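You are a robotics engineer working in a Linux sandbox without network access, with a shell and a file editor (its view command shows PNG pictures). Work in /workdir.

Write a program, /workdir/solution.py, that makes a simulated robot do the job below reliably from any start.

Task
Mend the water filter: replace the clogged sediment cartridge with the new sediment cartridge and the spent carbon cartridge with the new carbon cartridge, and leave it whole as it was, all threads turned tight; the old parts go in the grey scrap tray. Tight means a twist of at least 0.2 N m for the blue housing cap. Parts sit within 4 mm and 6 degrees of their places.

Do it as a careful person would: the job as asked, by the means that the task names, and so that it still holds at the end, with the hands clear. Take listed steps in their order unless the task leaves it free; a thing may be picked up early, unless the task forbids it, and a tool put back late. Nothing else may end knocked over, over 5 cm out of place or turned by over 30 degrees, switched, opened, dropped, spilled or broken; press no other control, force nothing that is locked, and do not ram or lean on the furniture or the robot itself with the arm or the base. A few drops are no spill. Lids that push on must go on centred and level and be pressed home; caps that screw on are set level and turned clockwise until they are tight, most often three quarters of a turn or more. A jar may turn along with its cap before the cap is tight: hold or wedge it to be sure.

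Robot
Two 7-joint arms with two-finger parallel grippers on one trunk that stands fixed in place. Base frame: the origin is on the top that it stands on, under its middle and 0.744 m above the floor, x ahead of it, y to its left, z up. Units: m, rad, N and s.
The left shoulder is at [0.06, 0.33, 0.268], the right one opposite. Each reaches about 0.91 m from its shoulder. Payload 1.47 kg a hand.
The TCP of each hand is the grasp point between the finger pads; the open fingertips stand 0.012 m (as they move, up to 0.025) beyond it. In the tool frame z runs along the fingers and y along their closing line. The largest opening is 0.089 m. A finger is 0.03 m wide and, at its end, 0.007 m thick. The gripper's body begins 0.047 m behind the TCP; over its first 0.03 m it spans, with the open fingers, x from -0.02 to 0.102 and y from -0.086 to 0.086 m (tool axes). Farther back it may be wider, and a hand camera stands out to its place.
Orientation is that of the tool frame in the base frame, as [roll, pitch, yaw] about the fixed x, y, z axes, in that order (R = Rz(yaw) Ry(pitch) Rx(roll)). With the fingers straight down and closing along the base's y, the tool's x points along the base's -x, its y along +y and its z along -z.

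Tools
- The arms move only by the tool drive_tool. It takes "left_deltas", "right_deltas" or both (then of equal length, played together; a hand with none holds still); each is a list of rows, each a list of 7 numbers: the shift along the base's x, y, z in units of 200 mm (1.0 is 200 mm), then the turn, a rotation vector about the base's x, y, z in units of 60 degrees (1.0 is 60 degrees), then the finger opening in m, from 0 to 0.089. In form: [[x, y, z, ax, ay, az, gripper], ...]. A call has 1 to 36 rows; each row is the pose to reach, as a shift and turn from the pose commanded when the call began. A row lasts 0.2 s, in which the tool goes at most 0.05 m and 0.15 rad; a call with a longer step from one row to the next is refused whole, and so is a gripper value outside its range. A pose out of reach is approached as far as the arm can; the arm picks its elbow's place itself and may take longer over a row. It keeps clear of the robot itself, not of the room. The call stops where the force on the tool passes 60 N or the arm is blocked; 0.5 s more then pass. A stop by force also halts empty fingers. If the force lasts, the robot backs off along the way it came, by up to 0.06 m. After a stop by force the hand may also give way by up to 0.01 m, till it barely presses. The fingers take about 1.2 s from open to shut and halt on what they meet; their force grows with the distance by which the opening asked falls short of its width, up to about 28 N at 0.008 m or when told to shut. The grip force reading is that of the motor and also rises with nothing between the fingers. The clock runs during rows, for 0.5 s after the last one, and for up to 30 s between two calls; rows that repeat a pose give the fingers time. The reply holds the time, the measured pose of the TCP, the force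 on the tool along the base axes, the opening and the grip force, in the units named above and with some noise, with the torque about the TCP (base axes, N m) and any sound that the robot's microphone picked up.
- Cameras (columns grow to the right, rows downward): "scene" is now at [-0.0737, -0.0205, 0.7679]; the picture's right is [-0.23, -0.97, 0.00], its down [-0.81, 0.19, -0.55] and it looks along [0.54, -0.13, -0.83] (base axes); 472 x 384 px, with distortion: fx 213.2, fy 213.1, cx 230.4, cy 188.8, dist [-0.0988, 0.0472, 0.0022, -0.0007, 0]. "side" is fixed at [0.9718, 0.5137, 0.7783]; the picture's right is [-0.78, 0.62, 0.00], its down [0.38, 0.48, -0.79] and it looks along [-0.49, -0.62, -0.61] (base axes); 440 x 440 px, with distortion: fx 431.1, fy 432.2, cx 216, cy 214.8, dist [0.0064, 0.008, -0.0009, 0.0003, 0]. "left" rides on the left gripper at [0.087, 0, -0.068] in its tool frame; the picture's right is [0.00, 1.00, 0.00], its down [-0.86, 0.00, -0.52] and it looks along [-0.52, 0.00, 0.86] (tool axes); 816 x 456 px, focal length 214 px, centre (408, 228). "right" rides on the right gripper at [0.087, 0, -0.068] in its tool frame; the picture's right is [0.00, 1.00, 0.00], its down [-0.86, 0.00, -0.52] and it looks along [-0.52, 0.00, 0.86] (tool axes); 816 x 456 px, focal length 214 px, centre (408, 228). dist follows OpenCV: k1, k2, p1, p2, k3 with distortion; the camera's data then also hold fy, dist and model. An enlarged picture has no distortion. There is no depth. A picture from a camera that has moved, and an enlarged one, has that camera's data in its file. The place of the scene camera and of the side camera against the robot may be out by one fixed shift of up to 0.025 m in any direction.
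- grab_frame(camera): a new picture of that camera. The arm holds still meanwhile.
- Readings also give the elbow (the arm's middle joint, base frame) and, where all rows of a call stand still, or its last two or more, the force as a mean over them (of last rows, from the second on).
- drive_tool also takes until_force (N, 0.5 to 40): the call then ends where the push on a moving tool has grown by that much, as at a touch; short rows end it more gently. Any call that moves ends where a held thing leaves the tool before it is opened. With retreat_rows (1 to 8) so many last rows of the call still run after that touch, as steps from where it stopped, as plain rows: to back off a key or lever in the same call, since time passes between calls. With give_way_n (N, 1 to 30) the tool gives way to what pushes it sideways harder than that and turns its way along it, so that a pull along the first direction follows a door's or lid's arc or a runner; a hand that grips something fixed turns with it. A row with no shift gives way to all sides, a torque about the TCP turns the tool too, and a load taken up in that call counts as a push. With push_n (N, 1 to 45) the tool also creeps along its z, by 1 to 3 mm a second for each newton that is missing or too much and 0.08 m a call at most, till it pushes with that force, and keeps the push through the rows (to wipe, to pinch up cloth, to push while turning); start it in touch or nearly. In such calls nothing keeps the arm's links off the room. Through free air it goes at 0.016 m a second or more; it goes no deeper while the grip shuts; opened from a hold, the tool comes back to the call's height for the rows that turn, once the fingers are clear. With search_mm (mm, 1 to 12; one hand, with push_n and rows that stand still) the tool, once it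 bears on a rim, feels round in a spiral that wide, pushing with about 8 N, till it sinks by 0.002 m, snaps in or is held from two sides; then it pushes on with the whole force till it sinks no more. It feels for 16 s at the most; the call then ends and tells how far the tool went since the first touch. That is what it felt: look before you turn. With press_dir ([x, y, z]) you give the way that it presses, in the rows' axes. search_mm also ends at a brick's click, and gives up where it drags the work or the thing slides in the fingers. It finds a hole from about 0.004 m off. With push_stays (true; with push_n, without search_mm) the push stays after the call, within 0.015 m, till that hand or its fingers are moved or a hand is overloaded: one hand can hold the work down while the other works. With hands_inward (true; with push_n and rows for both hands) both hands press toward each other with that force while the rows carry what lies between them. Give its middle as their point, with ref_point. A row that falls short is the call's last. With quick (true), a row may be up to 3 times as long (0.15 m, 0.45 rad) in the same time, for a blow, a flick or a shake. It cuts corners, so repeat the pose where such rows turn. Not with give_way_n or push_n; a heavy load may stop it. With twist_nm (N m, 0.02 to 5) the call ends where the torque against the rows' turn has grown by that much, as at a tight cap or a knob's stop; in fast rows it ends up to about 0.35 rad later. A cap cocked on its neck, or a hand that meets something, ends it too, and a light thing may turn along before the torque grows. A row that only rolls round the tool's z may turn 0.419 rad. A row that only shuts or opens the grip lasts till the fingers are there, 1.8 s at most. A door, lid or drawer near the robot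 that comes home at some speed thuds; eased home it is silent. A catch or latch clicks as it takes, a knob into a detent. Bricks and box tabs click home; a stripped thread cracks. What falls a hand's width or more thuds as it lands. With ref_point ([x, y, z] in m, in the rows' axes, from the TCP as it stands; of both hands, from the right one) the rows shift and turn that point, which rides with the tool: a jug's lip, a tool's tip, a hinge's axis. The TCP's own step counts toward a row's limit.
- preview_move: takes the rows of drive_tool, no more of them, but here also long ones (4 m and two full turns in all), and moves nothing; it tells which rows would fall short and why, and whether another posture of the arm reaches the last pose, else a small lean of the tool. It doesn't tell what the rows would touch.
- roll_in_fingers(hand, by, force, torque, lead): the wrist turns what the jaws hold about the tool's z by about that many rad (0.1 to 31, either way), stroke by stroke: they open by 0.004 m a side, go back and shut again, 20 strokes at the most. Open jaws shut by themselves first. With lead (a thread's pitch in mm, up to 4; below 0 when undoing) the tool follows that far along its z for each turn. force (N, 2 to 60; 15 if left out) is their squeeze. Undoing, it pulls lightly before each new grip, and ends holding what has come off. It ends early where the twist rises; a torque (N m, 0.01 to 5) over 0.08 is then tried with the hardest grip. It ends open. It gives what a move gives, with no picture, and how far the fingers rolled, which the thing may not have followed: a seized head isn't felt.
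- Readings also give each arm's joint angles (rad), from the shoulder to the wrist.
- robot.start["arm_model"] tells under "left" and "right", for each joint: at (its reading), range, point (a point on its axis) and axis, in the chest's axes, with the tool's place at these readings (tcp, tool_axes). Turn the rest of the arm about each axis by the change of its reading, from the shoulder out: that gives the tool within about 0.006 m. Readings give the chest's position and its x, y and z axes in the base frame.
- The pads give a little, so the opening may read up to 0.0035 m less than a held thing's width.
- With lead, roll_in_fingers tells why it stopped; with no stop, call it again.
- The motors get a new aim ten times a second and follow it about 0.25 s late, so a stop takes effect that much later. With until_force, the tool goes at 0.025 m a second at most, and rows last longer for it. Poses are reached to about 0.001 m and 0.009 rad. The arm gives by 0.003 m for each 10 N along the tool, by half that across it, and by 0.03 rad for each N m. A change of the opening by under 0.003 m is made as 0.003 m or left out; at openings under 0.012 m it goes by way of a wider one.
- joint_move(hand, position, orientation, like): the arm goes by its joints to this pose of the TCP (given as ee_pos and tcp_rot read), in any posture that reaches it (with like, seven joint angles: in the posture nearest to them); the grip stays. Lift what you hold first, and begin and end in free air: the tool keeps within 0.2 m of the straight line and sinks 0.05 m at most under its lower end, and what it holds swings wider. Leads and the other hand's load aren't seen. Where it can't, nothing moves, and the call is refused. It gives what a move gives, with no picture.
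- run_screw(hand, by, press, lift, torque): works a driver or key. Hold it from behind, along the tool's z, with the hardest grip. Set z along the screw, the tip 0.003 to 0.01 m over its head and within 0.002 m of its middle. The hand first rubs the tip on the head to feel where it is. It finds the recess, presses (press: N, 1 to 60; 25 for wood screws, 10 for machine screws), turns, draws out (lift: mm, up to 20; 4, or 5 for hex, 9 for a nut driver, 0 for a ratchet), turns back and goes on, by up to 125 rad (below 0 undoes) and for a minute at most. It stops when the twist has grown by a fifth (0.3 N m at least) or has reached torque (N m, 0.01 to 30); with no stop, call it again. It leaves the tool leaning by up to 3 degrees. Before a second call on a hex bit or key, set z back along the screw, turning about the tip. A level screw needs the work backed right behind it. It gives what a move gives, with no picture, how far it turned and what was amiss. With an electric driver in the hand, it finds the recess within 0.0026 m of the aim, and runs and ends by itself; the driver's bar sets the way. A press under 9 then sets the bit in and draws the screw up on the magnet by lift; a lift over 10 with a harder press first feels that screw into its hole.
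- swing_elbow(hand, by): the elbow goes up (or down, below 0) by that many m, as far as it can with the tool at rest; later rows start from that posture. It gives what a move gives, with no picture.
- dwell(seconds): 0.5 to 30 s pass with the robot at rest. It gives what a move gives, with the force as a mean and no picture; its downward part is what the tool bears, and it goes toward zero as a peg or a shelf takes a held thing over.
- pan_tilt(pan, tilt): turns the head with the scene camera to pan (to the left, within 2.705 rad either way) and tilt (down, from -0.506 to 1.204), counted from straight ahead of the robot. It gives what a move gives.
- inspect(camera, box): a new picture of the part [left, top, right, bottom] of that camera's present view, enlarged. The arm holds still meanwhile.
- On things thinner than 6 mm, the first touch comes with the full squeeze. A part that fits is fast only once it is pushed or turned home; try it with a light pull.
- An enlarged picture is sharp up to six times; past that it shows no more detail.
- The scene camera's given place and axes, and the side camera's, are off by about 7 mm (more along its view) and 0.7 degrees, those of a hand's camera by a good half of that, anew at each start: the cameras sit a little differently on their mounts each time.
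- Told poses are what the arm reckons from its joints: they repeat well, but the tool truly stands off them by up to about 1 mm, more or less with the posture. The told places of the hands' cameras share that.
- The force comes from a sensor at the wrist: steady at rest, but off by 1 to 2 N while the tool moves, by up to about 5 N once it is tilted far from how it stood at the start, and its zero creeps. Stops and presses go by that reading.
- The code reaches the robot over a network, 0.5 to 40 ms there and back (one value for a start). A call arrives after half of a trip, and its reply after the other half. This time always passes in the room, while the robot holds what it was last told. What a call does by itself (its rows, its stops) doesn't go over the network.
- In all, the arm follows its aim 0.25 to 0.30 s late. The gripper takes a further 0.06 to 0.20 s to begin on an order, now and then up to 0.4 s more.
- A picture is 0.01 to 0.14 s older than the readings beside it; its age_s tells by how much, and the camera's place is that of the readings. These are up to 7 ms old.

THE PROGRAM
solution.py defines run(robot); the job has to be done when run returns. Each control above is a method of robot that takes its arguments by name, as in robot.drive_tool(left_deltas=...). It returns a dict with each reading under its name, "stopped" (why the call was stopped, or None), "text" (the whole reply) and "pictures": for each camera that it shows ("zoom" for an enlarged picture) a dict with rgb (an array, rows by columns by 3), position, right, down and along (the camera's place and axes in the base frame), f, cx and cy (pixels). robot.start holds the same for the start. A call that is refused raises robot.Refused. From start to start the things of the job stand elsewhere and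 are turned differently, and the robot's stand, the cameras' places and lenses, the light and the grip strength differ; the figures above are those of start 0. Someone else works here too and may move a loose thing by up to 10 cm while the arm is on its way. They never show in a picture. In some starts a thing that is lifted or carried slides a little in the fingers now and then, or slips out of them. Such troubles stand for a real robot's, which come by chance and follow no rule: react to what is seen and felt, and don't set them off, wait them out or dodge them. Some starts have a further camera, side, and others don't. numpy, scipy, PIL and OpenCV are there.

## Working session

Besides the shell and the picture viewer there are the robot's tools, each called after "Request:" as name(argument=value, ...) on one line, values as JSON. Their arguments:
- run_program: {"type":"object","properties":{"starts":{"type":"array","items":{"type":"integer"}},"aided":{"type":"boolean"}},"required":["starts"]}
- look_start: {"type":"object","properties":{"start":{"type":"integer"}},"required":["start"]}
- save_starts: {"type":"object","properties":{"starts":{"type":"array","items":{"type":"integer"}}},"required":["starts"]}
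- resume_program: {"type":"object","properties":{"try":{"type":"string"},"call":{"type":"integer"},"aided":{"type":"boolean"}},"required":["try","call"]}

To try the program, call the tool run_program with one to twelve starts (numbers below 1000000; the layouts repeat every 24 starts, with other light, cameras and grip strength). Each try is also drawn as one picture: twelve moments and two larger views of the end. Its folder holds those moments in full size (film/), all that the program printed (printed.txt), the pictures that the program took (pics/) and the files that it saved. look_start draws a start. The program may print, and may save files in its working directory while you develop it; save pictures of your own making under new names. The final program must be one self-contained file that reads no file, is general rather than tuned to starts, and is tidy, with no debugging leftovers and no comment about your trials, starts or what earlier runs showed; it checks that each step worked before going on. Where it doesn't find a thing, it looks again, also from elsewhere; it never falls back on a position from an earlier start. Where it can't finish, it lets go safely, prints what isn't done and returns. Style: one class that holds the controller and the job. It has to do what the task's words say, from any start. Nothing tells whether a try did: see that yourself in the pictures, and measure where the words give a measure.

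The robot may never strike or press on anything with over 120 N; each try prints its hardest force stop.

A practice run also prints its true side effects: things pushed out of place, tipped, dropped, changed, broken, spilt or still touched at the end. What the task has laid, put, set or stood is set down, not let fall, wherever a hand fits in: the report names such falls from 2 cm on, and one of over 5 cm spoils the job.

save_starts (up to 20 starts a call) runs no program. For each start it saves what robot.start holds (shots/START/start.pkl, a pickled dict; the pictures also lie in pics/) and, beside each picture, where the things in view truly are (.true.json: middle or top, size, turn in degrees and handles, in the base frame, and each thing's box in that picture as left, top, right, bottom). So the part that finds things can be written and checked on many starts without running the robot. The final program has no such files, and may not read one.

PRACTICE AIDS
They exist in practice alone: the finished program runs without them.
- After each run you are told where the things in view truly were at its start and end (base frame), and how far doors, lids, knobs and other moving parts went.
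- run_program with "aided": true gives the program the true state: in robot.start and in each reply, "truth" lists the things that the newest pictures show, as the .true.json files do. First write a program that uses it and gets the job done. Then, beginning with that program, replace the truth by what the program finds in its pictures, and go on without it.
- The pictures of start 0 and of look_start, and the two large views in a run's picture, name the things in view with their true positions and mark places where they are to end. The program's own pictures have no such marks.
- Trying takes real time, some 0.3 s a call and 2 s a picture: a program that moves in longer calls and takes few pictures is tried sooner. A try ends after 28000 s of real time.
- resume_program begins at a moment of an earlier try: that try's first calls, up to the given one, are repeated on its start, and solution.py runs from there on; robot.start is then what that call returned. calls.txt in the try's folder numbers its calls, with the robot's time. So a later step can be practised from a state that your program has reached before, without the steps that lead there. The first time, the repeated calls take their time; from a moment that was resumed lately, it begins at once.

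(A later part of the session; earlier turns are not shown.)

```bash
cd /workdir && cat src/20_model.py src/60_handle.py
```

```text
    # ------------------------------------------------------------------ what stands on the table

    def on_filter(self, slot, height, aside=0.0):
        """A point over the given housing (0 sediment, 1 carbon, 2 resin), in the parts' proportions."""
        x, y, yaw = self.filter
        return [x, y, self.table] + turn(yaw * UP) @ [(slot - 1) * SPACING, aside, height] * self.scale

    def seat(self, part, slot):
        """Where the middle of a cap or a cartridge is when it is in its place."""
        return self.on_filter(slot, CAP_MIDDLE if part.kind == "cap" else SEAT_HEIGHT + LENGTH / 2)

    def set_filter(self, pose, rises=(0.0, 0.0, 0.0)):
        """Puts the filter at (x, y, yaw) with the parts in it; rises tell how high the caps stand."""
        self.filter = np.array(pose)
        for part in self.parts:
            if part.slot is not None:
                part.centre = self.seat(part, part.slot) + (part.kind == "cap") * rises[part.slot] * UP
                part.axis = UP

    def pin_filter(self, slot, point):
        """Shifts the filter and the parts in it so that a housing's axis passes through a point."""
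        self.filter = self.filter + (point - self.on_filter(slot, 0)) * [1, 1, 0]
        for part in self.parts:
            if part.slot is not None:
                part.centre = np.append(self.on_filter(part.slot, 0)[:2], part.centre[2])

    def open_slots(self):
        return [slot for slot in range(3) if all(cap.slot != slot for cap in self.caps)]

    def vacant_slots(self, part):
        """The housings that the part could have fallen onto or into."""
        rivals = [other for other in (self.caps if part.kind == "cap" else self.parts) if other is not part]
        return [slot for slot in range(3) if all(other.slot != slot for other in rivals)]

    def in_tray(self, part):
        local = np.abs((part.centre - self.tray.centre) @ self.tray.frame)
        foot = part.centre[2] - self.underside(part, part.axis) - self.table
        return part.slot is None and np.all(local[:2] < self.tray.half[:2] - 0.015) and foot < 0.015

    @staticmethod
    def upright(part):
        return part.axis[2] > (0.94 if part.kind == "cap" else 0.99)

    def size(self, part):
        """Half the part's length, and its radius."""
        return np.array([CAP_HEIGHT / 2, CAP_RADIUS] if part.kind == "cap" else [LENGTH / 2, RADIUS]) * self.scale

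    def profile(self, part):
        """Heights on the part's axis, and its radii there."""
        half, radius = self.size(part)
        if part.kind != "cap":
            return np.linspace(-half, half, 5), np.full(5, radius)
        return (np.array([-half, -half / 3, half - KNOB_HEIGHT * self.scale, half]),
                np.array([radius] * 3 + [KNOB_RADIUS * self.scale]))

    def underside(self, part, axis):
        """How far the part's lowest point is below its middle."""
        heights, radii = self.profile(part)
        return np.max(radii * np.hypot(axis[..., :1], axis[..., 1:2]) - heights * axis[..., 2:], axis=-1)

    def solids(self, without=None):
        """Everything known on the table, but for the given part or the given arm's own shoulder."""
        s, level = self.scale, np.eye(3)
        mast = self.robot.start["pictures"]["scene"]["position"] * np.array([0.3, 0.3, 0.0])
        behind = solid(np.array([-0.33, 0.0, 0.0]), level, (0.2, 1.0, 0.35))
        bodies = [solid(mast, level, (0, 0, 0.8), 0.05), behind, *self.scenery]
        for hand, shoulder in SHOULDER.items():
            foot = shoulder * [1, 1, 0]
            bodies += [solid(foot, level, (0.08, 0.08, 0.004)), solid(foot, level, (0, 0, 0.3), 0.064)]
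            if hand != without:
                bodies.append(solid(shoulder + [-0.018, 0.075, 0.025], level, (0, 0, 0.08), 0.058))
        if self.tray is None:
            return bodies
        frame = turn(self.filter[2] * UP)
        bodies += [self.tray, solid(self.on_filter(1.06, 0.015, 0.012), frame, (0.136 * s, 0.058 * s, 0.016 * s)),
                   solid(self.on_filter(2.4, 0.06, 0.07), frame, (0, 0.025 * s, 0.06 * s), 0.012),
                   solid(self.on_filter(*INLET), frame, (0, 0, 0.015 * s), 0.009)]
        for slot in range(3):
            bodies.append(solid(self.on_filter(slot, RIM_HEIGHT / 2), frame, (0, 0, RIM_HEIGHT * s / 2),
                                HOUSING_RADIUS * s))
        for part in self.parts:
            if part is not without and part.centre is not None:
                (half, radius), frame = self.size(part), frame_about(part.axis)
                knob = KNOB_HEIGHT * s / 2 if part.kind == "cap" else 0.0
                bodies.append(solid(part.centre - knob * part.axis, frame, (0, 0, half - knob), radius))
                if knob:
                    bodies.append(solid(part.centre, frame, (0, 0, half), KNOB_RADIUS * s))
        return bodies

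    def clearance(self, points, without=None):
        """The points' distances from the things on the table, up to 0.1 m."""
        flat = points.reshape(-1, 3)
        low, high, nearest = flat.min(axis=0), flat.max(axis=0), np.full(len(flat), 0.1)
        for body in self.solids(without):
            extent = np.abs(body.frame) @ (body.half + [body.radius, body.radius, 0]) + 0.1
            if np.all(low < body.centre + extent) and np.all(high > body.centre - extent):
                near = np.flatnonzero(flat[:, 2] < body.centre[2] + extent[2])
                for i in (1, 0):
                    near = near[np.abs(flat[near, i] - body.centre[i]) < extent[i]]
                nearest[near] = np.minimum(nearest[near], distance_to(body, flat[near]))
        return nearest.reshape(points.shape[:-1])

    def part_points(self, part, centre, axis):
        circle = heading(np.arange(10) * np.pi / 5)
        rings = [height * UP + radius * circle for height, radius in zip(*self.profile(part))]
        return centre + np.concatenate(rings) @ frame_about(axis).T

    def gaps(self, positions, tools, width, hold=None, without=None):
        """At each tool pose, the room left for the fingers, for the rest of the hand, and for the load."""
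        def room(points):
            points = positions[:, None] + points @ tools.transpose(0, 2, 1)
            nearest = self.clearance(points, hold.part if hold else without)
            return np.minimum(nearest, points[..., 2] - self.table).min(axis=1)

        load = [self.part_points(hold.part, hold.centre, hold.axis)] if hold else []
        return [room(points) for points in (*hand_points(width), *load)]

    def arm_room(self, hand, balls):
        """The room left for an arm beyond its shoulder."""
        return self.clearance(balls[:, 3:], hand).min(axis=1) - ARM_RADIUS

    def shoulder_strain(self, balls):
        """A cost that grows steeply as the upper arm nears the scenery."""
        gaps = [distance_to(body, balls[:, :3]) - ARM_RADIUS for body in self.scenery]
        return sum(np.sum((np.maximum([0.018, 0.024, 0.026] - gap, 0) / 0.008) ** 2, axis=1) for gap in gaps)

    def postures(self, hand, tools, *stops):
        """The arm's postures for rows of tool axes, each to be taken through a row of every stop's positions.

        For each way to hold the elbow and the wrist, and for each row, returns the joint angles at the
        first stop and how awkward the posture is: 0 if easy, infinite if out of reach or in collision.
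        """
        ways = np.array([(0, 1), (-0.6, 1), (0.6, 1), (-1.1, 1), (0, -1), (-0.6, -1), (0.6, -1)])
        shape = (len(stops), len(ways), len(tools))
        positions = np.repeat(stops, len(ways), axis=0).reshape(-1, 3)
        q3, bend = np.tile(np.repeat(ways, len(tools), axis=0).T, len(stops))
        tools = np.tile(tools, (len(stops) * len(ways), 1, 1))
        joints = joints_for(hand, positions, tools, q3, bend)
        reached, _, balls = arm_at(hand, joints)
        beyond = np.maximum(np.max((joints[:, None] - EASY_RANGE) / (FULL_RANGE - EASY_RANGE), axis=1), 0)
        cost = (3 * np.sum(beyond ** 2, axis=1) + joints ** 2 @ [0, 0, 0.5, 0, 0.15, 0, 0.02] + 1 + tools[:, 2, 2]
                + 2 * np.maximum(1 - np.abs(joints[:, 5]) / 0.4, 0) ** 2 + self.shoulder_strain(balls))
        room = np.zeros(len(cost))
        possible = (np.linalg.norm(reached - positions, axis=1) < 0.006) & (beyond.max(axis=1) < 1)
        if possible.any():
            room[possible] = self.arm_room(hand, balls[possible])
        cost = np.where(room > 0.006, cost + 4 * np.maximum(1 - room / 0.045, 0) ** 2, np.inf).reshape(shape)
        joints = joints.reshape(*shape, 7)
        return joints[0], np.where(np.ptp(joints, axis=0).max(axis=2) < 1.2, cost.max(axis=0), np.inf)

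    def crowding(self, positions, tools, width, without):
        """How near the hand comes to things at each tool pose: 0 if clear, infinite if it touches."""
        fingers, body = self.gaps(positions, tools, width, without=without)
        cost = 2 * np.maximum(1 - fingers / 0.008, 0) ** 2 + 4 * np.maximum(1 - body / 0.035, 0) ** 2
        return np.where((fingers > 0.0005) & (body > 0.004), cost, np.inf)

    def free_spots(self, part, hands, toward, count=8):
        """Roomy places on the bare table that the hands reach, the nearer to a point the better."""
        corners = [self.tray.centre + self.tray.frame @ (self.tray.half * [x, y, 0]) for x in (-1, 1) for y in (-1, 1)]
        known = corners + [self.on_filter(-0.5, 0), self.on_filter(2.5, 0), *SHOULDER.values()]
        known += [other.centre for other in self.parts if other.centre is not None]
        within = np.zeros(MAP_SHAPE, np.uint8)
        cells = ((np.array(known)[:, :2] - MAP_CORNER) / MAP_CELL)[:, ::-1].astype(np.int32)
        cv2.fillConvexPoly(within, cv2.convexHull(cells), 1)
        inset = cell_distances(within)
        points, plain, inset = (a[::3, ::3][inset[::3, ::3] > 0.01] for a in (self.map_points(0), self.plain, inset))
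        room = self.clearance(points + 0.025 * UP, part)
        cost = (np.linalg.norm((points - toward)[:, :2], axis=1) + 5 * np.maximum(0.09 - room, 0)
                + 10 * np.maximum(0.045 - plain, 0) + 3 * np.maximum(0.07 - inset, 0))
        for hand in hands:
            away = np.linalg.norm((points - SHOULDER[hand])[:, :2], axis=1)
            cost += 6 * np.maximum(np.abs(away - 0.46) - 0.15, 0)
        cost[room < self.size(part)[1] + 0.015] = np.inf
        spots = []
        while len(spots) < count and np.isfinite(cost.min()):
            best = np.argmin(cost)
            spots.append((points[best], 3 * cost[best]))
            cost[np.linalg.norm(points - points[best], axis=1) < 0.06] = np.inf
        return spots

    # ------------------------------------------------------------------ choosing how to carry a part

    def hold_of(self, part, lean, bite, end=1):
        """The part's pose in the tool, gripped bite metres deep at one end with the tool leaning."""
        half, radius = self.size(part)
        width = 2 * (KNOB_RADIUS * self.scale if part.kind == "cap" and bite < KNOB_HEIGHT else radius)
        outward = -np.array([np.sin(lean), 0.0, np.cos(lean)])
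        inset = bite - 0.009 * np.cos(lean) - 0.015 * abs(np.sin(lean))
        centre = (fingertip(width) - 0.009) * UP - (half - inset) * outward
        return SimpleNamespace(part=part, width=width, bite=bite, centre=centre, axis=end * outward)

    def holds(self, part):
        """The ways to hold the part as it rests: (cost, hold, its axis in the room)."""
        if part.kind == "cap" and part.axis[2] > 0.9:
            choices = [(0.0, 0.0, KNOB_BITE * self.scale, 1)]
        elif part.kind == "cap" and part.axis[2] < -0.8:
            choices = [(0.0, side * lean, 0.035, -1) for lean in (0.3, 0.55, 0.8) for side in (-1, 1)]
        elif part.kind == "cap":
            choices = [(0.0, side * lean, 0.054, 1) for lean in (0.6, 1.0, 1.25, 1.45, 1.8, 2.2) for side in (-1, 1)]
        elif self.upright(part):
            bite = (SEAT_HEIGHT + LENGTH - RIM_HEIGHT) * self.scale - 0.004
            choices = [(2 * abs(lean), lean, bite, 1) for lean in (0.0, -0.2, 0.2, -0.4, 0.4, -0.55, 0.55)]
        else:
            choices = [(30 * (0.06 - bite), lean, bite, 1) for bite in (0.058, 0.036, 0.026)
                       for lean in (0.0, -0.5, 0.5, -0.8, 0.8, -1.05, 1.05, -1.25, 1.25)]
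        axes = [part.axis, -part.axis] if part.kind != "cap" and abs(part.axis[2]) < 0.6 else [part.axis]
        return [(cost, self.hold_of(part, *style), axis) for cost, *style in choices for axis in axes]

    @staticmethod
    def tool_poses(hold, centre, axis, count=24):
        """The tool poses all round an axis that put the held part at a place."""
        in_tool = np.column_stack([unit(np.cross([0, 1, 0], hold.axis)), [0, 1, 0], hold.axis])
        tools = frame_about(axis) @ turn(np.arange(count)[:, None] * UP * 2 * np.pi / count) @ in_tool.T
        return centre - tools @ hold.centre, tools

    def rated_poses(self, hand, hold, centre, axis, rise):
        """The usable tool poses for gripping or leaving a part at a place: (cost, pose, opening), best first.

        After setbacks the costs are shaken up, and raised near failed grasps, so that other ways get their turn.
        """
        positions, tools = self.tool_poses(hold, centre, axis, 24 if abs(axis[2]) > 0.9 else 48)
        near = (tools[:, 2, 2] < -0.25) & (np.linalg.norm(positions - SHOULDER[hand], axis=1) < 0.92)
        strain = np.full(len(tools), np.inf)
        if near.any():
            stops = positions[near], positions[near] + max(rise, STAND_OFF) * UP
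            strain[near] = self.postures(hand, tools[near], *stops)[1].min(axis=0)
        positions, tools, strain = (a[np.isfinite(strain)] for a in (positions, tools, strain))
        if not len(strain):
            return []
        for height in (0.0, STAND_OFF):
            strain += self.crowding(positions + height * UP, tools, hold.width, hold.part) / 2
        strain += self.random.uniform(0, 0.5 * self.setbacks, len(strain))
        for position, tool in self.failed_grasps:
            alike = (np.linalg.norm(positions - position, axis=1) < 0.03) & (np.sum(tools * tool, axis=(1, 2)) > 2.8)
            strain += 6 * alike
        rated = []
        for play, penalty in ((0.024, 0.0), (0.012, 0.7)):
            opening = min(hold.width + play, WIDEST)
            cost = strain + penalty + self.crowding(positions, tools, opening, hold.part) / 2
            rated += [(c, pose, opening) for c, pose in zip(cost, zip(positions, tools)) if np.isfinite(c)]
        return sorted(rated, key=lambda option: option[0])

    def rise_for(self, part, slot):
        """How far a part has to be lifted to come clear of its housing, or of the table and the tray."""
        if slot is None:
            return 0.05
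        return 0.02 + self.scale * (0.04 if part.kind == "cap" else RIM_HEIGHT - SEAT_HEIGHT)

    def placings(self, hand, hold, goals):
        """The best ways to leave the held part at one of the goals: (cost, pose, opening, goal)."""
        options = []
        for goal in sorted(goals, key=lambda goal: goal.cost):
            if len(options) > 3 and goal.cost > min(option[0] for option in options):
                break
            rated = self.rated_poses(hand, hold, goal.centre, goal.axis, self.rise_for(hold.part, goal.slot))
            options += [(cost + goal.cost, pose, opening, goal) for cost, pose, opening in rated[:9:4]]
        return sorted(options, key=lambda option: option[0])

    def plan(self, part, goals):
        """Chooses the hand and the grasp for taking a part to one of the goals, or returns None."""
        grasps, rise = [], self.rise_for(part, part.slot)
        for hand, (cost, hold, axis) in itertools.product(SHOULDER, self.holds(part)):
            for strain, pose, opening in self.rated_poses(hand, hold, part.centre, axis, rise)[:1]:
                grasps.append(SimpleNamespace(hand=hand, hold=hold, pose=pose, opening=opening,
                                              cost=cost + strain + 0.5 * (hand != self.hand)))
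        best, least = None, np.inf
        for grasp in sorted(grasps, key=lambda grasp: grasp.cost):
            placings = self.placings(grasp.hand, grasp.hold, goals) if grasp.cost < least else []
            if placings and grasp.cost + placings[0][0] < least:
                best, least = grasp, grasp.cost + placings[0][0]
        return best

    def pushes(self, part, angle, count=1500):
        """Ways for the closed fingertips to push a part in a direction: (cost, hand, pose, shift)."""
        points, across = self.part_points(part, np.zeros(3), part.axis), heading(angle + np.pi / 2)
        back, aside, depth, lean, skew, roll = np.hsplit(self.random.uniform(
            [0.0, -0.85, 0.006, 0.0, -1.6, -np.pi], [0.02, 0.85, 0.025, 0.9, 1.6, np.pi], (count, 6)), 6)
        tools = turn((angle + skew) * UP) @ turn(lean * LEFTWARD) @ turn(roll * UP) @ FINGERS_DOWN
        height = points[:, 2].max() - depth + np.abs(tools[:, 2, :2]) @ [[0.015], [0.008]]
        positions = (part.centre + (np.min(points @ heading(angle)) - back) * heading(angle)
                     + aside * np.max(points @ across) * across + height * UP - fingertip(0.0) * tools[:, :, 2])
        cost = self.crowding(positions, tools, 0.0, None) + (np.abs(aside) - 40 * depth)[:, 0]
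        positions, tools, cost = (a[np.argsort(cost)[:200]] for a in (positions, tools, cost))
        shift = PUSH * heading(angle)
        stops = positions - STAND_OFF * tools[:, :, 2], positions, positions + shift
        overlap = -np.min([self.gaps(positions + share * shift, tools, 0.0)[0] for share in (0.3, 0.5, 0.7)], axis=0)
        cost += (self.crowding(stops[0], tools, 0.0, None) + self.crowding(stops[2], tools, 0.0, part)
                 + np.where(overlap > 0.004, 0, np.inf))
        return [(c, hand, pose, shift) for hand in SHOULDER
                for c, pose in zip(cost + self.postures(hand, tools, *stops)[1].min(axis=0), zip(positions, tools))
                if np.isfinite(c)]

    # ------------------------------------------------------------------ carrying a part

    @staticmethod
    def stand_off(pose, distance=STAND_OFF):
        """The pose from which the open fingers slide down over a part."""
        position, tool = pose
        return position + distance * unit(UP - tool[2, 1] * tool[:, 1]), tool

    def nearest_pose(self, hold, centre, axis, tool):
        """Of the tool poses that put a held part at a place, the one turned most like the given axes."""
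        if hold.part.kind != "cap" and axis @ tool @ hold.axis < 0:
            axis = -axis
        positions, tools = self.tool_poses(hold, centre, axis, 360)
        best = np.argmax(np.sum(tools * tool, axis=(1, 2)))
        return positions[best], tools[best]

    def close_on(self, hold, pose):
        """Goes from the stand-off down to the grasp and shuts the fingers on the part."""
        self.move(*self.stand_off(pose, np.linalg.norm(pose[0] - self.measured()[0])))
        if self.move(*pose, step=0.005, until_force=5) and np.linalg.norm(self.measured()[0] - pose[0]) > 0.008:
            self.failed_grasps.append(pose)
            raise RuntimeError(f"the fingers met something on the way to the {hold.part.name}")
        self.shut(hold)

    def shut(self, hold):
        self.grip(0.0)
        if abs(self.sensed("width") - hold.width) > 0.006:
            raise RuntimeError(f"the fingers missed the {hold.part.name}")

    def pick(self, grasp, views):
        """Takes a part, after a last look at it from just above. Tells whether the hand could get to it."""
        hold, part, (position, tool) = grasp.hold, grasp.hold.part, grasp.pose
        self.use(grasp.hand)
        self.grip(grasp.opening)
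        if not self.travel(*self.stand_off(grasp.pose), position, position + self.rise_for(part, part.slot) * UP):
            return False
        views, before = views + [self.snapshot()], part.centre
        if part.slot is None:
            seen = self.polish(views, part) > 0.6 * RECOGNISED
        else:
            seen = self.refit_filter(views)
        if not seen or np.linalg.norm(part.centre - before) > 0.012:
            self.failed_grasps.append(grasp.pose)
            raise RuntimeError(f"the {part.name} is not where it was")
        self.close_on(hold, self.nearest_pose(hold, part.centre, part.axis, tool))
        self.lift(hold)
        return True

    def lift(self, hold):
        """Lifts the gripped part clear, away from anything that it leans on."""
        part, self.held = hold.part, hold
        rise = self.rise_for(part, part.slot) * (UP - 0.6 * part.axis[2] * part.axis * [1, 1, 0])
        position, tool = self.measured()
        slot, part.slot = part.slot, None
        if self.move(position + 0.015 * unit(rise), step=0.005, until_force=7):
            part.slot, self.held = slot, None
            self.move(position)
            raise RuntimeError(f"the {part.name} is stuck")
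        self.move(position + rise, tool, step=0.015)

    def push_clear(self, part):
        """Pushes a part away from what hems it in, if possible toward the table's middle. Tells whether it could."""
        points, angles = self.part_points(part, part.centre, part.axis), np.arange(16) * np.pi / 8
        upper = points[points[:, 2] > part.centre[2] - 0.005]
        room = sum(self.clearance(upper + way * heading(angles)[:, None], part).min(axis=1) for way in (0.02, 0.06))
        room += 0.025 * heading(angles) @ unit(self.on_filter(1, 0) * [0.7, 0, 1] - part.centre)
        options = [(cost - 50 * room[i], *push)
                   for i in np.argsort(-room)[:5] for cost, *push in self.pushes(part, angles[i])]
        for _, hand, (position, tool), shift in sorted(options, key=lambda option: option[0])[:12:2]:
            self.use(hand)
            self.grip(0.0)
            if self.travel(position - STAND_OFF * tool[:, 2], tool, position, position + shift):
                if self.move(position, step=0.004, until_force=4):
                    self.shift(0.002 * UP)
                self.shift(shift, step=0.002, until_force=8)
                self.shift(STAND_OFF * UP, step=0.015)
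                part.centre = part.centre + shift / 2
                return True
        return False

    def carry_to(self, goals):
        """Carries the load to above the best of its goals. Returns the tool pose there and the opening."""
        hold = self.held
        for _, (position, tool), opening, goal in self.placings(self.hand, hold, goals)[:8]:
            if self.travel(position + self.rise_for(hold.part, goal.slot) * UP, tool, position):
                return (position, tool), opening
        raise RuntimeError(f"the {hold.part.name} cannot be taken to its place")

    def lower(self, pose, depth=0.012):
        """Lowers the load until it bears, at most depth below the pose. Returns its height over the pose."""
        position, tool = pose
        self.move(np.append(position[:2], self.measured()[0][2]), tool, step=0.01)
        for height, step in ((0.012, 0.005), (-depth, 0.0012)):
            if self.measured()[0][2] > position[2] + height and self.move(
                    position + height * UP, tool, step=step, until_force=3.5):
                break
        return self.measured()[0][2] - position[2]

    def let_go(self, opening):
        """Opens the fingers and draws them clear of the part."""
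        position, tool = self.measured()
        if self.held:
            self.held.part.centre, self.held.part.axis = position + tool @ self.held.centre, tool @ self.held.axis
        self.held = None
        self.grip(opening)
        self.move(*self.stand_off((position, tool)), step=0.015)

    def set_down(self, goals):
        """Stands the load on the table or in the tray, and sees where it has stayed."""
        part = self.held.part
        pose, opening = self.carry_to(goals)
        if not -0.018 < self.lower(pose, 0.02) < 0.026:
            raise RuntimeError(f"the {part.name} did not come to rest where it should")
        self.let_go(opening)
        if not self.in_sight(part, [self.snapshot()], 0.7 * RECOGNISED):
            self.locate(part)

    def in_sight(self, part, views, score):
        """Whether the pictures show the part where it is taken to be, with at least that score."""
        around = part.centre + lattice(*[(-0.004, 0, 0.004)] * 3).reshape(-1, 3)
        return self.match(views, part.kind, around, part.axis, 0.006).max() > score

    def set_in(self, slot, rise=0.0):
        """Lowers the load into or onto a housing, to rise above its seat. Returns the opening to leave it with.

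        The load may bear early by as much as it can have slid down in the fingers.
        """
        pose, opening = self.carry_to(self.slot_goals(self.held.part, slot))
        pose = pose[0] + rise * UP, pose[1]
        height = self.lower(pose)
        if height > self.held.bite:
            self.send(self.rows_to([self.aim[self.hand]] * 3), push_n=4, search_mm=6, press_dir=[0, 0, -1])
            self.aim[self.hand] = self.measured()
            height = self.lower((np.append(self.measured()[0][:2], pose[0][2]), pose[1]))
        if not -0.007 < height < self.held.bite:
            raise RuntimeError(f"the {self.held.part.name} does not go home")
        return opening
```

```bash
cd /workdir && cat src/70_job.py src/50_look.py
```

```text
    # ------------------------------------------------------------------ where parts can go

    def goal(self, part, foot, cost, axis=UP):
        return SimpleNamespace(centre=foot + self.underside(part, axis) * UP, axis=axis, slot=None, cost=cost)

    def table_goals(self, part, hands, toward):
        """Places to stand a part on. One that does not stand yet may also be laid down with room at its end.

        An upturned cap goes onto its side first, and from there it may be tipped onto its rim.
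        """
        ways, around = [(0.0, UP)], heading(np.arange(6) * np.pi / 3)
        lying = unit(around - 0.55 * (part.kind == "cap") * UP)
        if part.axis[2] < -0.8:
            ways = [(0.0, axis) for axis in lying]
        elif not self.upright(part):
            ways += [(5.0, axis) for axis in lying]
            ways += [(0.5, axis) for axis in unit(UP + 0.35 * around) if part.kind == "cap"]
        goals = []
        for (spot, cost), (extra, axis) in itertools.product(self.free_spots(part, hands, toward), ways):
            if axis[2] < 0.5:
                approach = spot + np.outer([0.08, 0.14, 0.2], unit(axis * [1, 1, 0] + UP))
                extra += 50 * (0.1 - self.clearance(approach, part).min())
            goals.append(self.goal(part, spot, cost + extra, axis))
        return goals

    def tray_goals(self, part):
        goals = []
        for x, y in itertools.product((-0.045, 0.0, 0.045), (-0.075, -0.045, 0.045, 0.075)):
            foot = self.tray.centre + self.tray.frame @ [x, y, 0.004 - self.tray.half[2]]
            room = self.clearance(foot + 0.02 * UP, part)
            if room > self.size(part)[1] + 0.015:
                goals.append(self.goal(part, foot, 30 * max(0.07 - room, 0)))
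        return goals

    def slot_goals(self, part, slot):
        return [SimpleNamespace(centre=self.seat(part, slot), axis=UP, slot=slot, cost=0.0)]

    def is_placed(self, part):
        return self.in_tray(part) if part.home is None else part.slot == part.home

    @staticmethod
    def nearest_hand(point):
        return min(SHOULDER, key=lambda hand: np.linalg.norm((point - SHOULDER[hand])[:2]))

    def take(self, part, goals):
        """Picks a part up so that it can go to one of its goals, standing it elsewhere first if need be.

        Returns False, with nothing in the hand, if the part turns out to be where it belongs.
        """
        for _ in range(5):
            if part.slot is None:
                views = self.locate(part)
            if self.is_placed(part):
                return False
            if part.slot is not None:
                views = self.look_at_filter(part.slot)
            grasp = self.plan(part, goals) if self.upright(part) else None
            if grasp and self.pick(grasp, views):
                return True
            self.restand(part, views, goals[0].centre if goals else part.centre)
        raise RuntimeError(f"the {part.name} cannot be held the right way")

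    def restand(self, part, views, toward):
        """Stands a part on a free spot, if possible one that suits the hand nearest to a point."""
        first = self.nearest_hand(part.centre)
        for hands, near in (([first, self.nearest_hand(toward)], (toward + part.centre) / 2), ([first], part.centre)):
            goals = self.table_goals(part, hands, near)
            grasp = self.plan(part, goals)
            if grasp and self.pick(grasp, views):
                self.set_down(goals)
                return
        if part.slot is not None or not self.push_clear(part):
            raise RuntimeError(f"no hand can grip the {part.name} where it is")

    # ------------------------------------------------------------------ threads

    def roll(self):
        """How far the wrist has rolled the upright tool, anticlockwise from the middle of its range."""
        return -self.sensed("joint angles")[6] * JOINT_SIGNS[self.hand][6]

    def knob_hold(self, cap):
        return self.hold_of(cap, 0.0, KNOB_BITE * self.scale)

    def grip_knob(self, cap, roll):
        """Goes to a cap that is on its housing and grips its knob, with the wrist at about the given roll."""
        if np.linalg.norm((cap.centre - SHOULDER[self.hand])[:2]) > 0.62:
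            self.use(self.nearest_hand(cap.centre))
        views, before, hold = self.look_at_filter(cap.slot), cap.centre, self.knob_hold(cap)
        x, y, _ = cap.centre - SHOULDER[self.hand]
        tool = turn((np.arctan2(y, x) + roll) * UP) @ FINGERS_DOWN
        position = cap.centre - tool @ hold.centre
        if not self.travel(position + 0.04 * UP, tool, position):
            raise RuntimeError(f"the hand cannot get to the {cap.name}")
        if not self.refit_filter(views + [self.snapshot()]) or np.linalg.norm(cap.centre - before) > 0.03:
            raise RuntimeError("the filter is not where it was")
        self.opening[self.hand] = hold.width + 0.018
        self.close_on(hold, (cap.centre - tool @ hold.centre, tool))

    def regrip(self, cap, roll):
        """Lets go of a cap that is on its thread, turns the wrist back to the given roll and grips it again."""
        hold = self.knob_hold(cap)
        self.pin_filter(cap.slot, cap.centre)
        self.grip(hold.width + 0.016)
        if self.move(*self.nearest_pose(hold, cap.centre, UP, self.aim[self.hand][1]), step=0.003, until_force=4):
            self.shift(0.004 * UP)
        self.spin(roll - self.roll(), 0.38)
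        self.shut(hold)

    def comes_away(self):
        """Pulls lightly on the gripped cap and tells whether it follows."""
        position = self.measured()[0]
        if self.shift(0.004 * UP, step=0.001, until_force=4) or self.measured()[0][2] < position[2] + 0.0025:
            self.move(position)
            return False
        return True

    def turn_cap(self, cap, angle, step, **options):
        """Turns the gripped cap anticlockwise along its thread. Tells whether it was stopped.

        The cap leads the hand round its axis, so a long stroke also shows where that axis is.
        """
        def place_and_direction():
            position, tool = self.measured()
            return complex(*(position + GIVE * self.sensed("ft_force"))[:2]), complex(*tool[:2, 0])

        roll, (start, facing) = self.roll(), place_and_direction()
        stopped = self.spin(angle, step, THREAD_LEAD, **options)
        seat, (end, now_facing) = self.seat(cap, cap.slot), place_and_direction()
        rise = cap.centre[2] - seat[2] + (self.roll() - roll) * THREAD_LEAD
        cap.centre = seat + np.clip(rise, 0, THREAD_DEPTH) * UP
        if abs(now_facing - facing) > 1.3:
            axis = (start * now_facing - end * facing) / (now_facing - facing)
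            cap.centre[:2] = axis.real, axis.imag
        return stopped

    def unscrew(self, cap):
        """Unscrews a cap, stroke by stroke, and lifts it off. A cap that binds is first run in a little."""
        self.grip_knob(cap, -STROKE)
        self.turn_cap(cap, 0.3, 0.04)
        for _ in range(6):
            binds = self.sensed("wrist_torque")[2] < -FIRM
            if binds or self.turn_cap(cap, STROKE - self.roll(), 0.14, twist_nm=FIRM):
                self.regrip(cap, 0.8)
                self.turn_cap(cap, -STROKE - self.roll(), 0.13, twist_nm=TIGHT)
                self.turn_cap(cap, 0.5, 0.04)
            elif self.comes_away():
                return self.lift(self.knob_hold(cap))
            else:
                self.regrip(cap, -STROKE)
        raise RuntimeError(f"the {cap.name} does not come off")

    def screw(self, cap):
        """Turns the gripped cap clockwise, stroke by stroke, until it is tight."""
        for _ in range(6):
            if self.turn_cap(cap, -STROKE - self.roll(), 0.13, twist_nm=TIGHT) and self.tighten():
                return
            if self.roll() < 0.5 - STROKE:
                self.regrip(cap, STROKE)
        raise RuntimeError(f"the {cap.name} does not come tight")

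    def tighten(self):
        """Winds the twist up in small steps, until it is firm or the whole filter turns along with it.

        Tells whether the cap then bears a tight twist.
        """
        for _ in range(20):
            self.spin(-0.01, 0.005)
            if self.sensed("wrist_torque")[2] > FIRM:
                break
        return self.sensed("wrist_torque")[2] > TIGHT

    # ------------------------------------------------------------------ the job

    def stand_up(self, part):
        """Finds a loose part and sees to it that it stands on the table, unless it is in a housing."""
        def stands():
            foot = part.centre[2] - self.size(part)[0] - self.table
            return part.slot is not None or (self.upright(part) and foot < 0.02)

        for _ in range(5):
            views = self.locate(part)
            if not stands():
                self.restand(part, views, self.seat(part, part.home))
            if stands():
                return
        raise RuntimeError(f"the {part.name} does not stay upright")

    def open_housing(self, slot):
        """Unscrews a cap and stands it on the table."""
        cap = self.caps[slot]
        if cap.slot is None:
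            self.stand_up(cap)
        if cap.slot is not None:
            self.unscrew(cap)
            self.set_down(self.table_goals(cap, [self.hand], self.seat(cap, slot)))

    def scrap_old(self, slot):
        """Takes an old cartridge out of its housing and stands it in the tray."""
        part = self.old[slot]
        if self.setbacks:
            self.look_at_tray()
        if self.take(part, self.tray_goals(part)):
            self.set_down(self.tray_goals(part))
            self.look_at_tray()
        if not self.is_placed(part):
            raise RuntimeError(f"the {part.name} is not in the tray")

    def insert_new(self, slot):
        """Stands a new cartridge in its housing."""
        part = self.new[slot]
        if self.take(part, self.slot_goals(part, slot)):
            self.let_go(self.set_in(slot))
        views = self.look_at_filter(slot)
        part.centre, part.axis = self.seat(part, slot), UP
        part.slot = slot if self.in_sight(part, views, 1.5 * RECOGNISED) else None
        if not self.is_placed(part):
            raise RuntimeError(f"the {part.name} does not show in its housing")

    def close_housing(self, slot):
        """Sets a cap on its housing and screws it tight."""
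        cap = self.caps[slot]
        if self.take(cap, self.slot_goals(cap, slot)):
            self.set_in(slot, THREAD_DEPTH)
            cap.centre, cap.axis, cap.slot, self.held = self.seat(cap, slot) + THREAD_DEPTH * UP, UP, slot, None
            self.regrip(cap, STROKE)
        else:
            self.grip_knob(cap, STROKE)
        self.screw(cap)
        self.let_go(self.sensed("width") + 0.018)
        self.look_at_filter(slot)
        if cap.centre[2] > self.caps[2].centre[2] + 0.004:
            self.open_housing(slot)
            raise RuntimeError(f"the {cap.name} came tight before it was down")

    def recover(self):
        """After a mishap: sets down what is still held, draws the open hand clear and checks the filter's place."""
        hold = self.held
        if hold and self.still_holds():
            position, tool = self.measured()
            foot = (position + tool @ hold.centre)[2] - self.underside(hold.part, tool @ hold.axis)
            at_filter = any(np.linalg.norm((position - self.on_filter(slot, 0))[:2]) < 0.04 for slot in range(3))
            self.shift(np.clip(self.table + (0.175 if at_filter else 0.06) - foot, 0.005, 0.12) * UP, step=0.015)
            self.set_down(self.table_goals(hold.part, [self.hand], position))
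        elif hold or np.min(self.gaps(*(a[None] for a in self.measured()), WIDEST)) < 0.02:
            self.let_go(max(self.sensed("width") + 0.016, 0.06))
            if hold:
                hold.part.centre[2], hold.part.axis = self.table + 0.04, UP
                self.reading = self.robot.dwell(seconds=3)
        if self.tray:
            self.look_at_filter(1)

    def abandon(self):
        """The last resort: lowers a load where it is until it bears, and lets it go."""
        if self.held:
            self.shift(-0.3 * UP, step=0.01, until_force=4)
            self.let_go(self.sensed("width") + 0.016)

    def succeeds(self, action, *arguments):
        try:
            action(*arguments)
        except (RuntimeError, self.robot.Refused) as trouble:
            print(f"Trouble: {trouble}.")
            return False
        return True

    def attempt(self, tries, step, *arguments):
        """Does a step, recovering and trying again where it goes wrong. Tells whether it worked."""
        self.setbacks = 0
        while self.setbacks < tries:
            if self.succeeds(step, *arguments):
                return True
            self.setbacks += 1
            if not any(self.succeeds(remedy) for remedy in (self.recover, self.recover, self.abandon)):
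                break
        return False

    def work(self):
        """Does the job step by step, and says what is left if a step cannot be done."""
        steps = [(step, slot, words.format(stage)) for slot, stage in enumerate(STAGES[:2]) for step, words in (
            (self.open_housing, "open the {} housing"), (self.scrap_old, "scrap the old {} cartridge"),
            (self.insert_new, "put in the new {} cartridge"), (self.close_housing, "close the {} housing"))]
        if self.attempt(2, self.survey):
            for part in self.new:
                self.attempt(3, self.stand_up, part)
            while steps and self.attempt(6, *steps[0][:2]):
                steps.pop(0)
        self.succeeds(self.assume, REST)
        print("Not done: " + ", ".join(step[2] for step in steps) + "." if steps else "The filter is mended.")


def run(robot):
    FilterRepair(robot).work()
    # ------------------------------------------------------------------ going to look

    def open_view(self):
        if self.opening[self.hand] < WIDEST:
            self.grip(WIDEST)
        return self.snapshot()

    def scan(self, swing=0.0):
        """Pictures of the whole table from both hands; swing rolls the cameras to other viewpoints."""
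        views = []
        for hand, postures in ((self.hand, SURVEY[::-1]), (OTHER[self.hand], SURVEY)):
            self.use(hand)
            views += [self.open_view() for joints in postures if self.swing_to(joints + swing * np.eye(7)[6])]
        if len(views) < 3:
            raise RuntimeError("the hands' cameras cannot get a view of the table")
        return views

    def survey(self):
        """Finds the filter, the tray, the leaflet and the new cartridges."""
        views = [self.view_of(hand, self.robot.start["pictures"][hand]) for hand in SHOULDER]
        self.hand = max(SHOULDER, key=lambda hand: self.measured(hand)[0][1] * SHOULDER[hand][1])
        self.use(OTHER[self.hand])
        for swing in (0.0, 1.2, -1.2):
            views = views[-2:] + self.scan(swing)
            if self.calibrate(views):
                self.orient_filter(views)
                self.tray = self.find_tray(views)
            if self.tray:
                break
        else:
            raise RuntimeError("the filter and the tray were not found")
        self.scenery, self.plain = self.find_leaflet(views), self.find_plain(views)
        for part in self.new[::-1]:
            _, part.centre, part.axis = self.search(views, part)[0]

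    def look(self, target, offsets):
        """Pictures of a point from above, with the camera about so far to its sides; none if it cannot get two."""
        away = {hand: np.linalg.norm((target - shoulder)[:2]) for hand, shoulder in SHOULDER.items()}
        self.use(self.hand if away[self.hand] < max(0.66, min(away.values()) + 0.06) else OTHER[self.hand])
        views = []
        for offset in sorted(offsets, key=lambda offset: -offset @ (self.measured()[0] - target)):
            eye = (target + offset) * [1, 1, 0] + (0.27 + 0.5 * target[2]) * UP
            eye = np.clip(eye, LOOK_SPACE[0] - HAND_CAMERA[0], LOOK_SPACE[1] + HAND_CAMERA[0])
            if any(self.travel(*pose) for pose in self.viewpoints(target, eye)):
                views.append(self.open_view())
        return views if len(views) > 1 else []

    def viewpoints(self, target, eye):
        """Tool poses that are clear, have the camera near the eye point and show the target, best first."""
        x, y, z = eye - SHOULDER[self.hand]
        swing, distance, height, lean, roll = np.hsplit(lattice(
            np.arctan2(y, x) + [0, -0.4, 0.4], np.hypot(x, y) - [0, 0.04, 0.08, 0.13, 0.2, -0.06, -0.12],
            z + [0, 0.05, 0.12], [0, -0.4], np.linspace(-2.2, 2.2, 9)).reshape(-1, 5), 5)
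        eyes = SHOULDER[self.hand] + distance * heading(swing[:, 0]) + height * UP
        tools = turn(swing * UP) @ turn(lean * LEFTWARD) @ turn(roll * UP) @ FINGERS_DOWN
        positions = eyes - tools @ HAND_CAMERA
        sight = np.einsum("ni,nij->nj", unit(target - eyes), tools)
        cost = (np.linalg.norm(eyes - eye, axis=1) / 0.06
                + sight[:, 1] ** 2 + 20 * np.maximum(np.abs(sight[:, 0] + 0.3) - 0.2, 0)
                + 300 * np.linalg.norm(positions - np.clip(positions, *LOOK_SPACE), axis=1)
                + 100 * np.maximum(0.22 - np.linalg.norm((positions - SHOULDER[self.hand])[:, :2], axis=1), 0))
        positions, tools, eyes, cost = (a[np.argsort(cost)[:300]] for a in (positions, tools, eyes, cost))
        ray = target + np.linspace(0.25, 0.9, 8)[:, None, None] * (eyes - target)
        gaps = np.min(self.gaps(positions, tools, WIDEST), axis=0)
        cost += (self.postures(self.hand, tools, positions)[1].min(axis=0) + (np.maximum(0.045 - gaps, 0) / 0.01) ** 2
                 + 2 * (self.clearance(ray).min(axis=0) < 0.005))
        return [(positions[i], tools[i]) for i in np.argsort(cost)[[0, 1, 3, 6, 10, 16, 24, 36, 50]]]

    def look_at_filter(self, slot):
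        """Measures the filter's place anew from two sides. Returns the pictures."""
        for aside in (0.07, 0.1, 0.05):
            across = aside * heading(self.filter[2] + np.pi / 2)
            target = self.on_filter(0.5 + slot / 2, CAP_MIDDLE)
            views = self.look(target, [across, -across])
            if views and self.refit_filter(views):
                if np.linalg.norm(self.on_filter(0.5 + slot / 2, CAP_MIDDLE) - target) < 0.03:
                    return views
        raise RuntimeError("the filter was not found again")

    def look_at_tray(self):
        along = 0.07 * self.tray.frame[:, 1]
        views = self.look(self.tray.centre + 0.08 * UP, [along, -along])
        tray = views and self.find_tray(views, self.tray.centre) or self.find_tray(self.scan())
        if tray is None:
            raise RuntimeError("the tray was not found again")
        self.tray = tray

    def look_for(self, part, centre, axis):
        """Looks closely for a loose part about a pose. Returns its score and pose there, and the pictures."""
        for _ in range(3):
            part.centre, part.axis = centre, axis
            if abs(axis[2]) > 0.9:
                side = 0.12 * unit(np.cross(UP, centre - SHOULDER[self.hand]))
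                offsets = [side, -side]
            else:
                along = 0.17 * unit(axis * [1, 1, 0])
                side = 0.5 * np.cross(UP, along)
                offsets = [along, -along, max(side, -side, key=lambda side: self.clearance(centre + side, part))]
            views = self.look(centre, offsets)
            score, centre, axis = self.search(views, part, centre)[0] if views else (0.0, centre, axis)
            if score < RECOGNISED:
                break
            if np.linalg.norm(centre - part.centre) < 0.04 and abs(axis @ part.axis) > 0.8:
                return score, centre, axis, views
        return 0.0, part.centre, part.axis, None

    def locate(self, part):
        """Finds a loose part where it last was, or else anywhere on the table. Returns close pictures."""
        part.slot = None
        sightings = [self.look_for(part, part.centre, part.axis)]
        for swing, enough in ((0.0, CERTAIN), (1.2, RECOGNISED)):
            guesses = self.search(self.scan(swing), part)[:6] if sightings[0][0] < enough else []
            for score, centre, axis in guesses:
                seen = any(np.linalg.norm(centre - other[1]) < (0.1 if other[0] else 0.03) for other in sightings)
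                if score > 0.6 * RECOGNISED and sightings[0][0] < CERTAIN and not seen:
                    sightings.append(self.look_for(part, centre, axis))
                    sightings.sort(key=lambda sighting: -sighting[0])
        _, part.centre, part.axis, views = sightings[0]
        if not views:
            self.setbacks += 2
            raise RuntimeError(f"the {part.name} is nowhere to be seen")
        self.polish(views, part)
        for slot in self.vacant_slots(part):
            top_offset = part.centre - self.seat(part, slot) + self.size(part)[0] * (part.axis - UP)
            if np.linalg.norm(top_offset / [0.012, 0.012, 0.018]) < 1:
                part.centre, part.axis, part.slot = self.seat(part, slot), UP, slot
        return views
```

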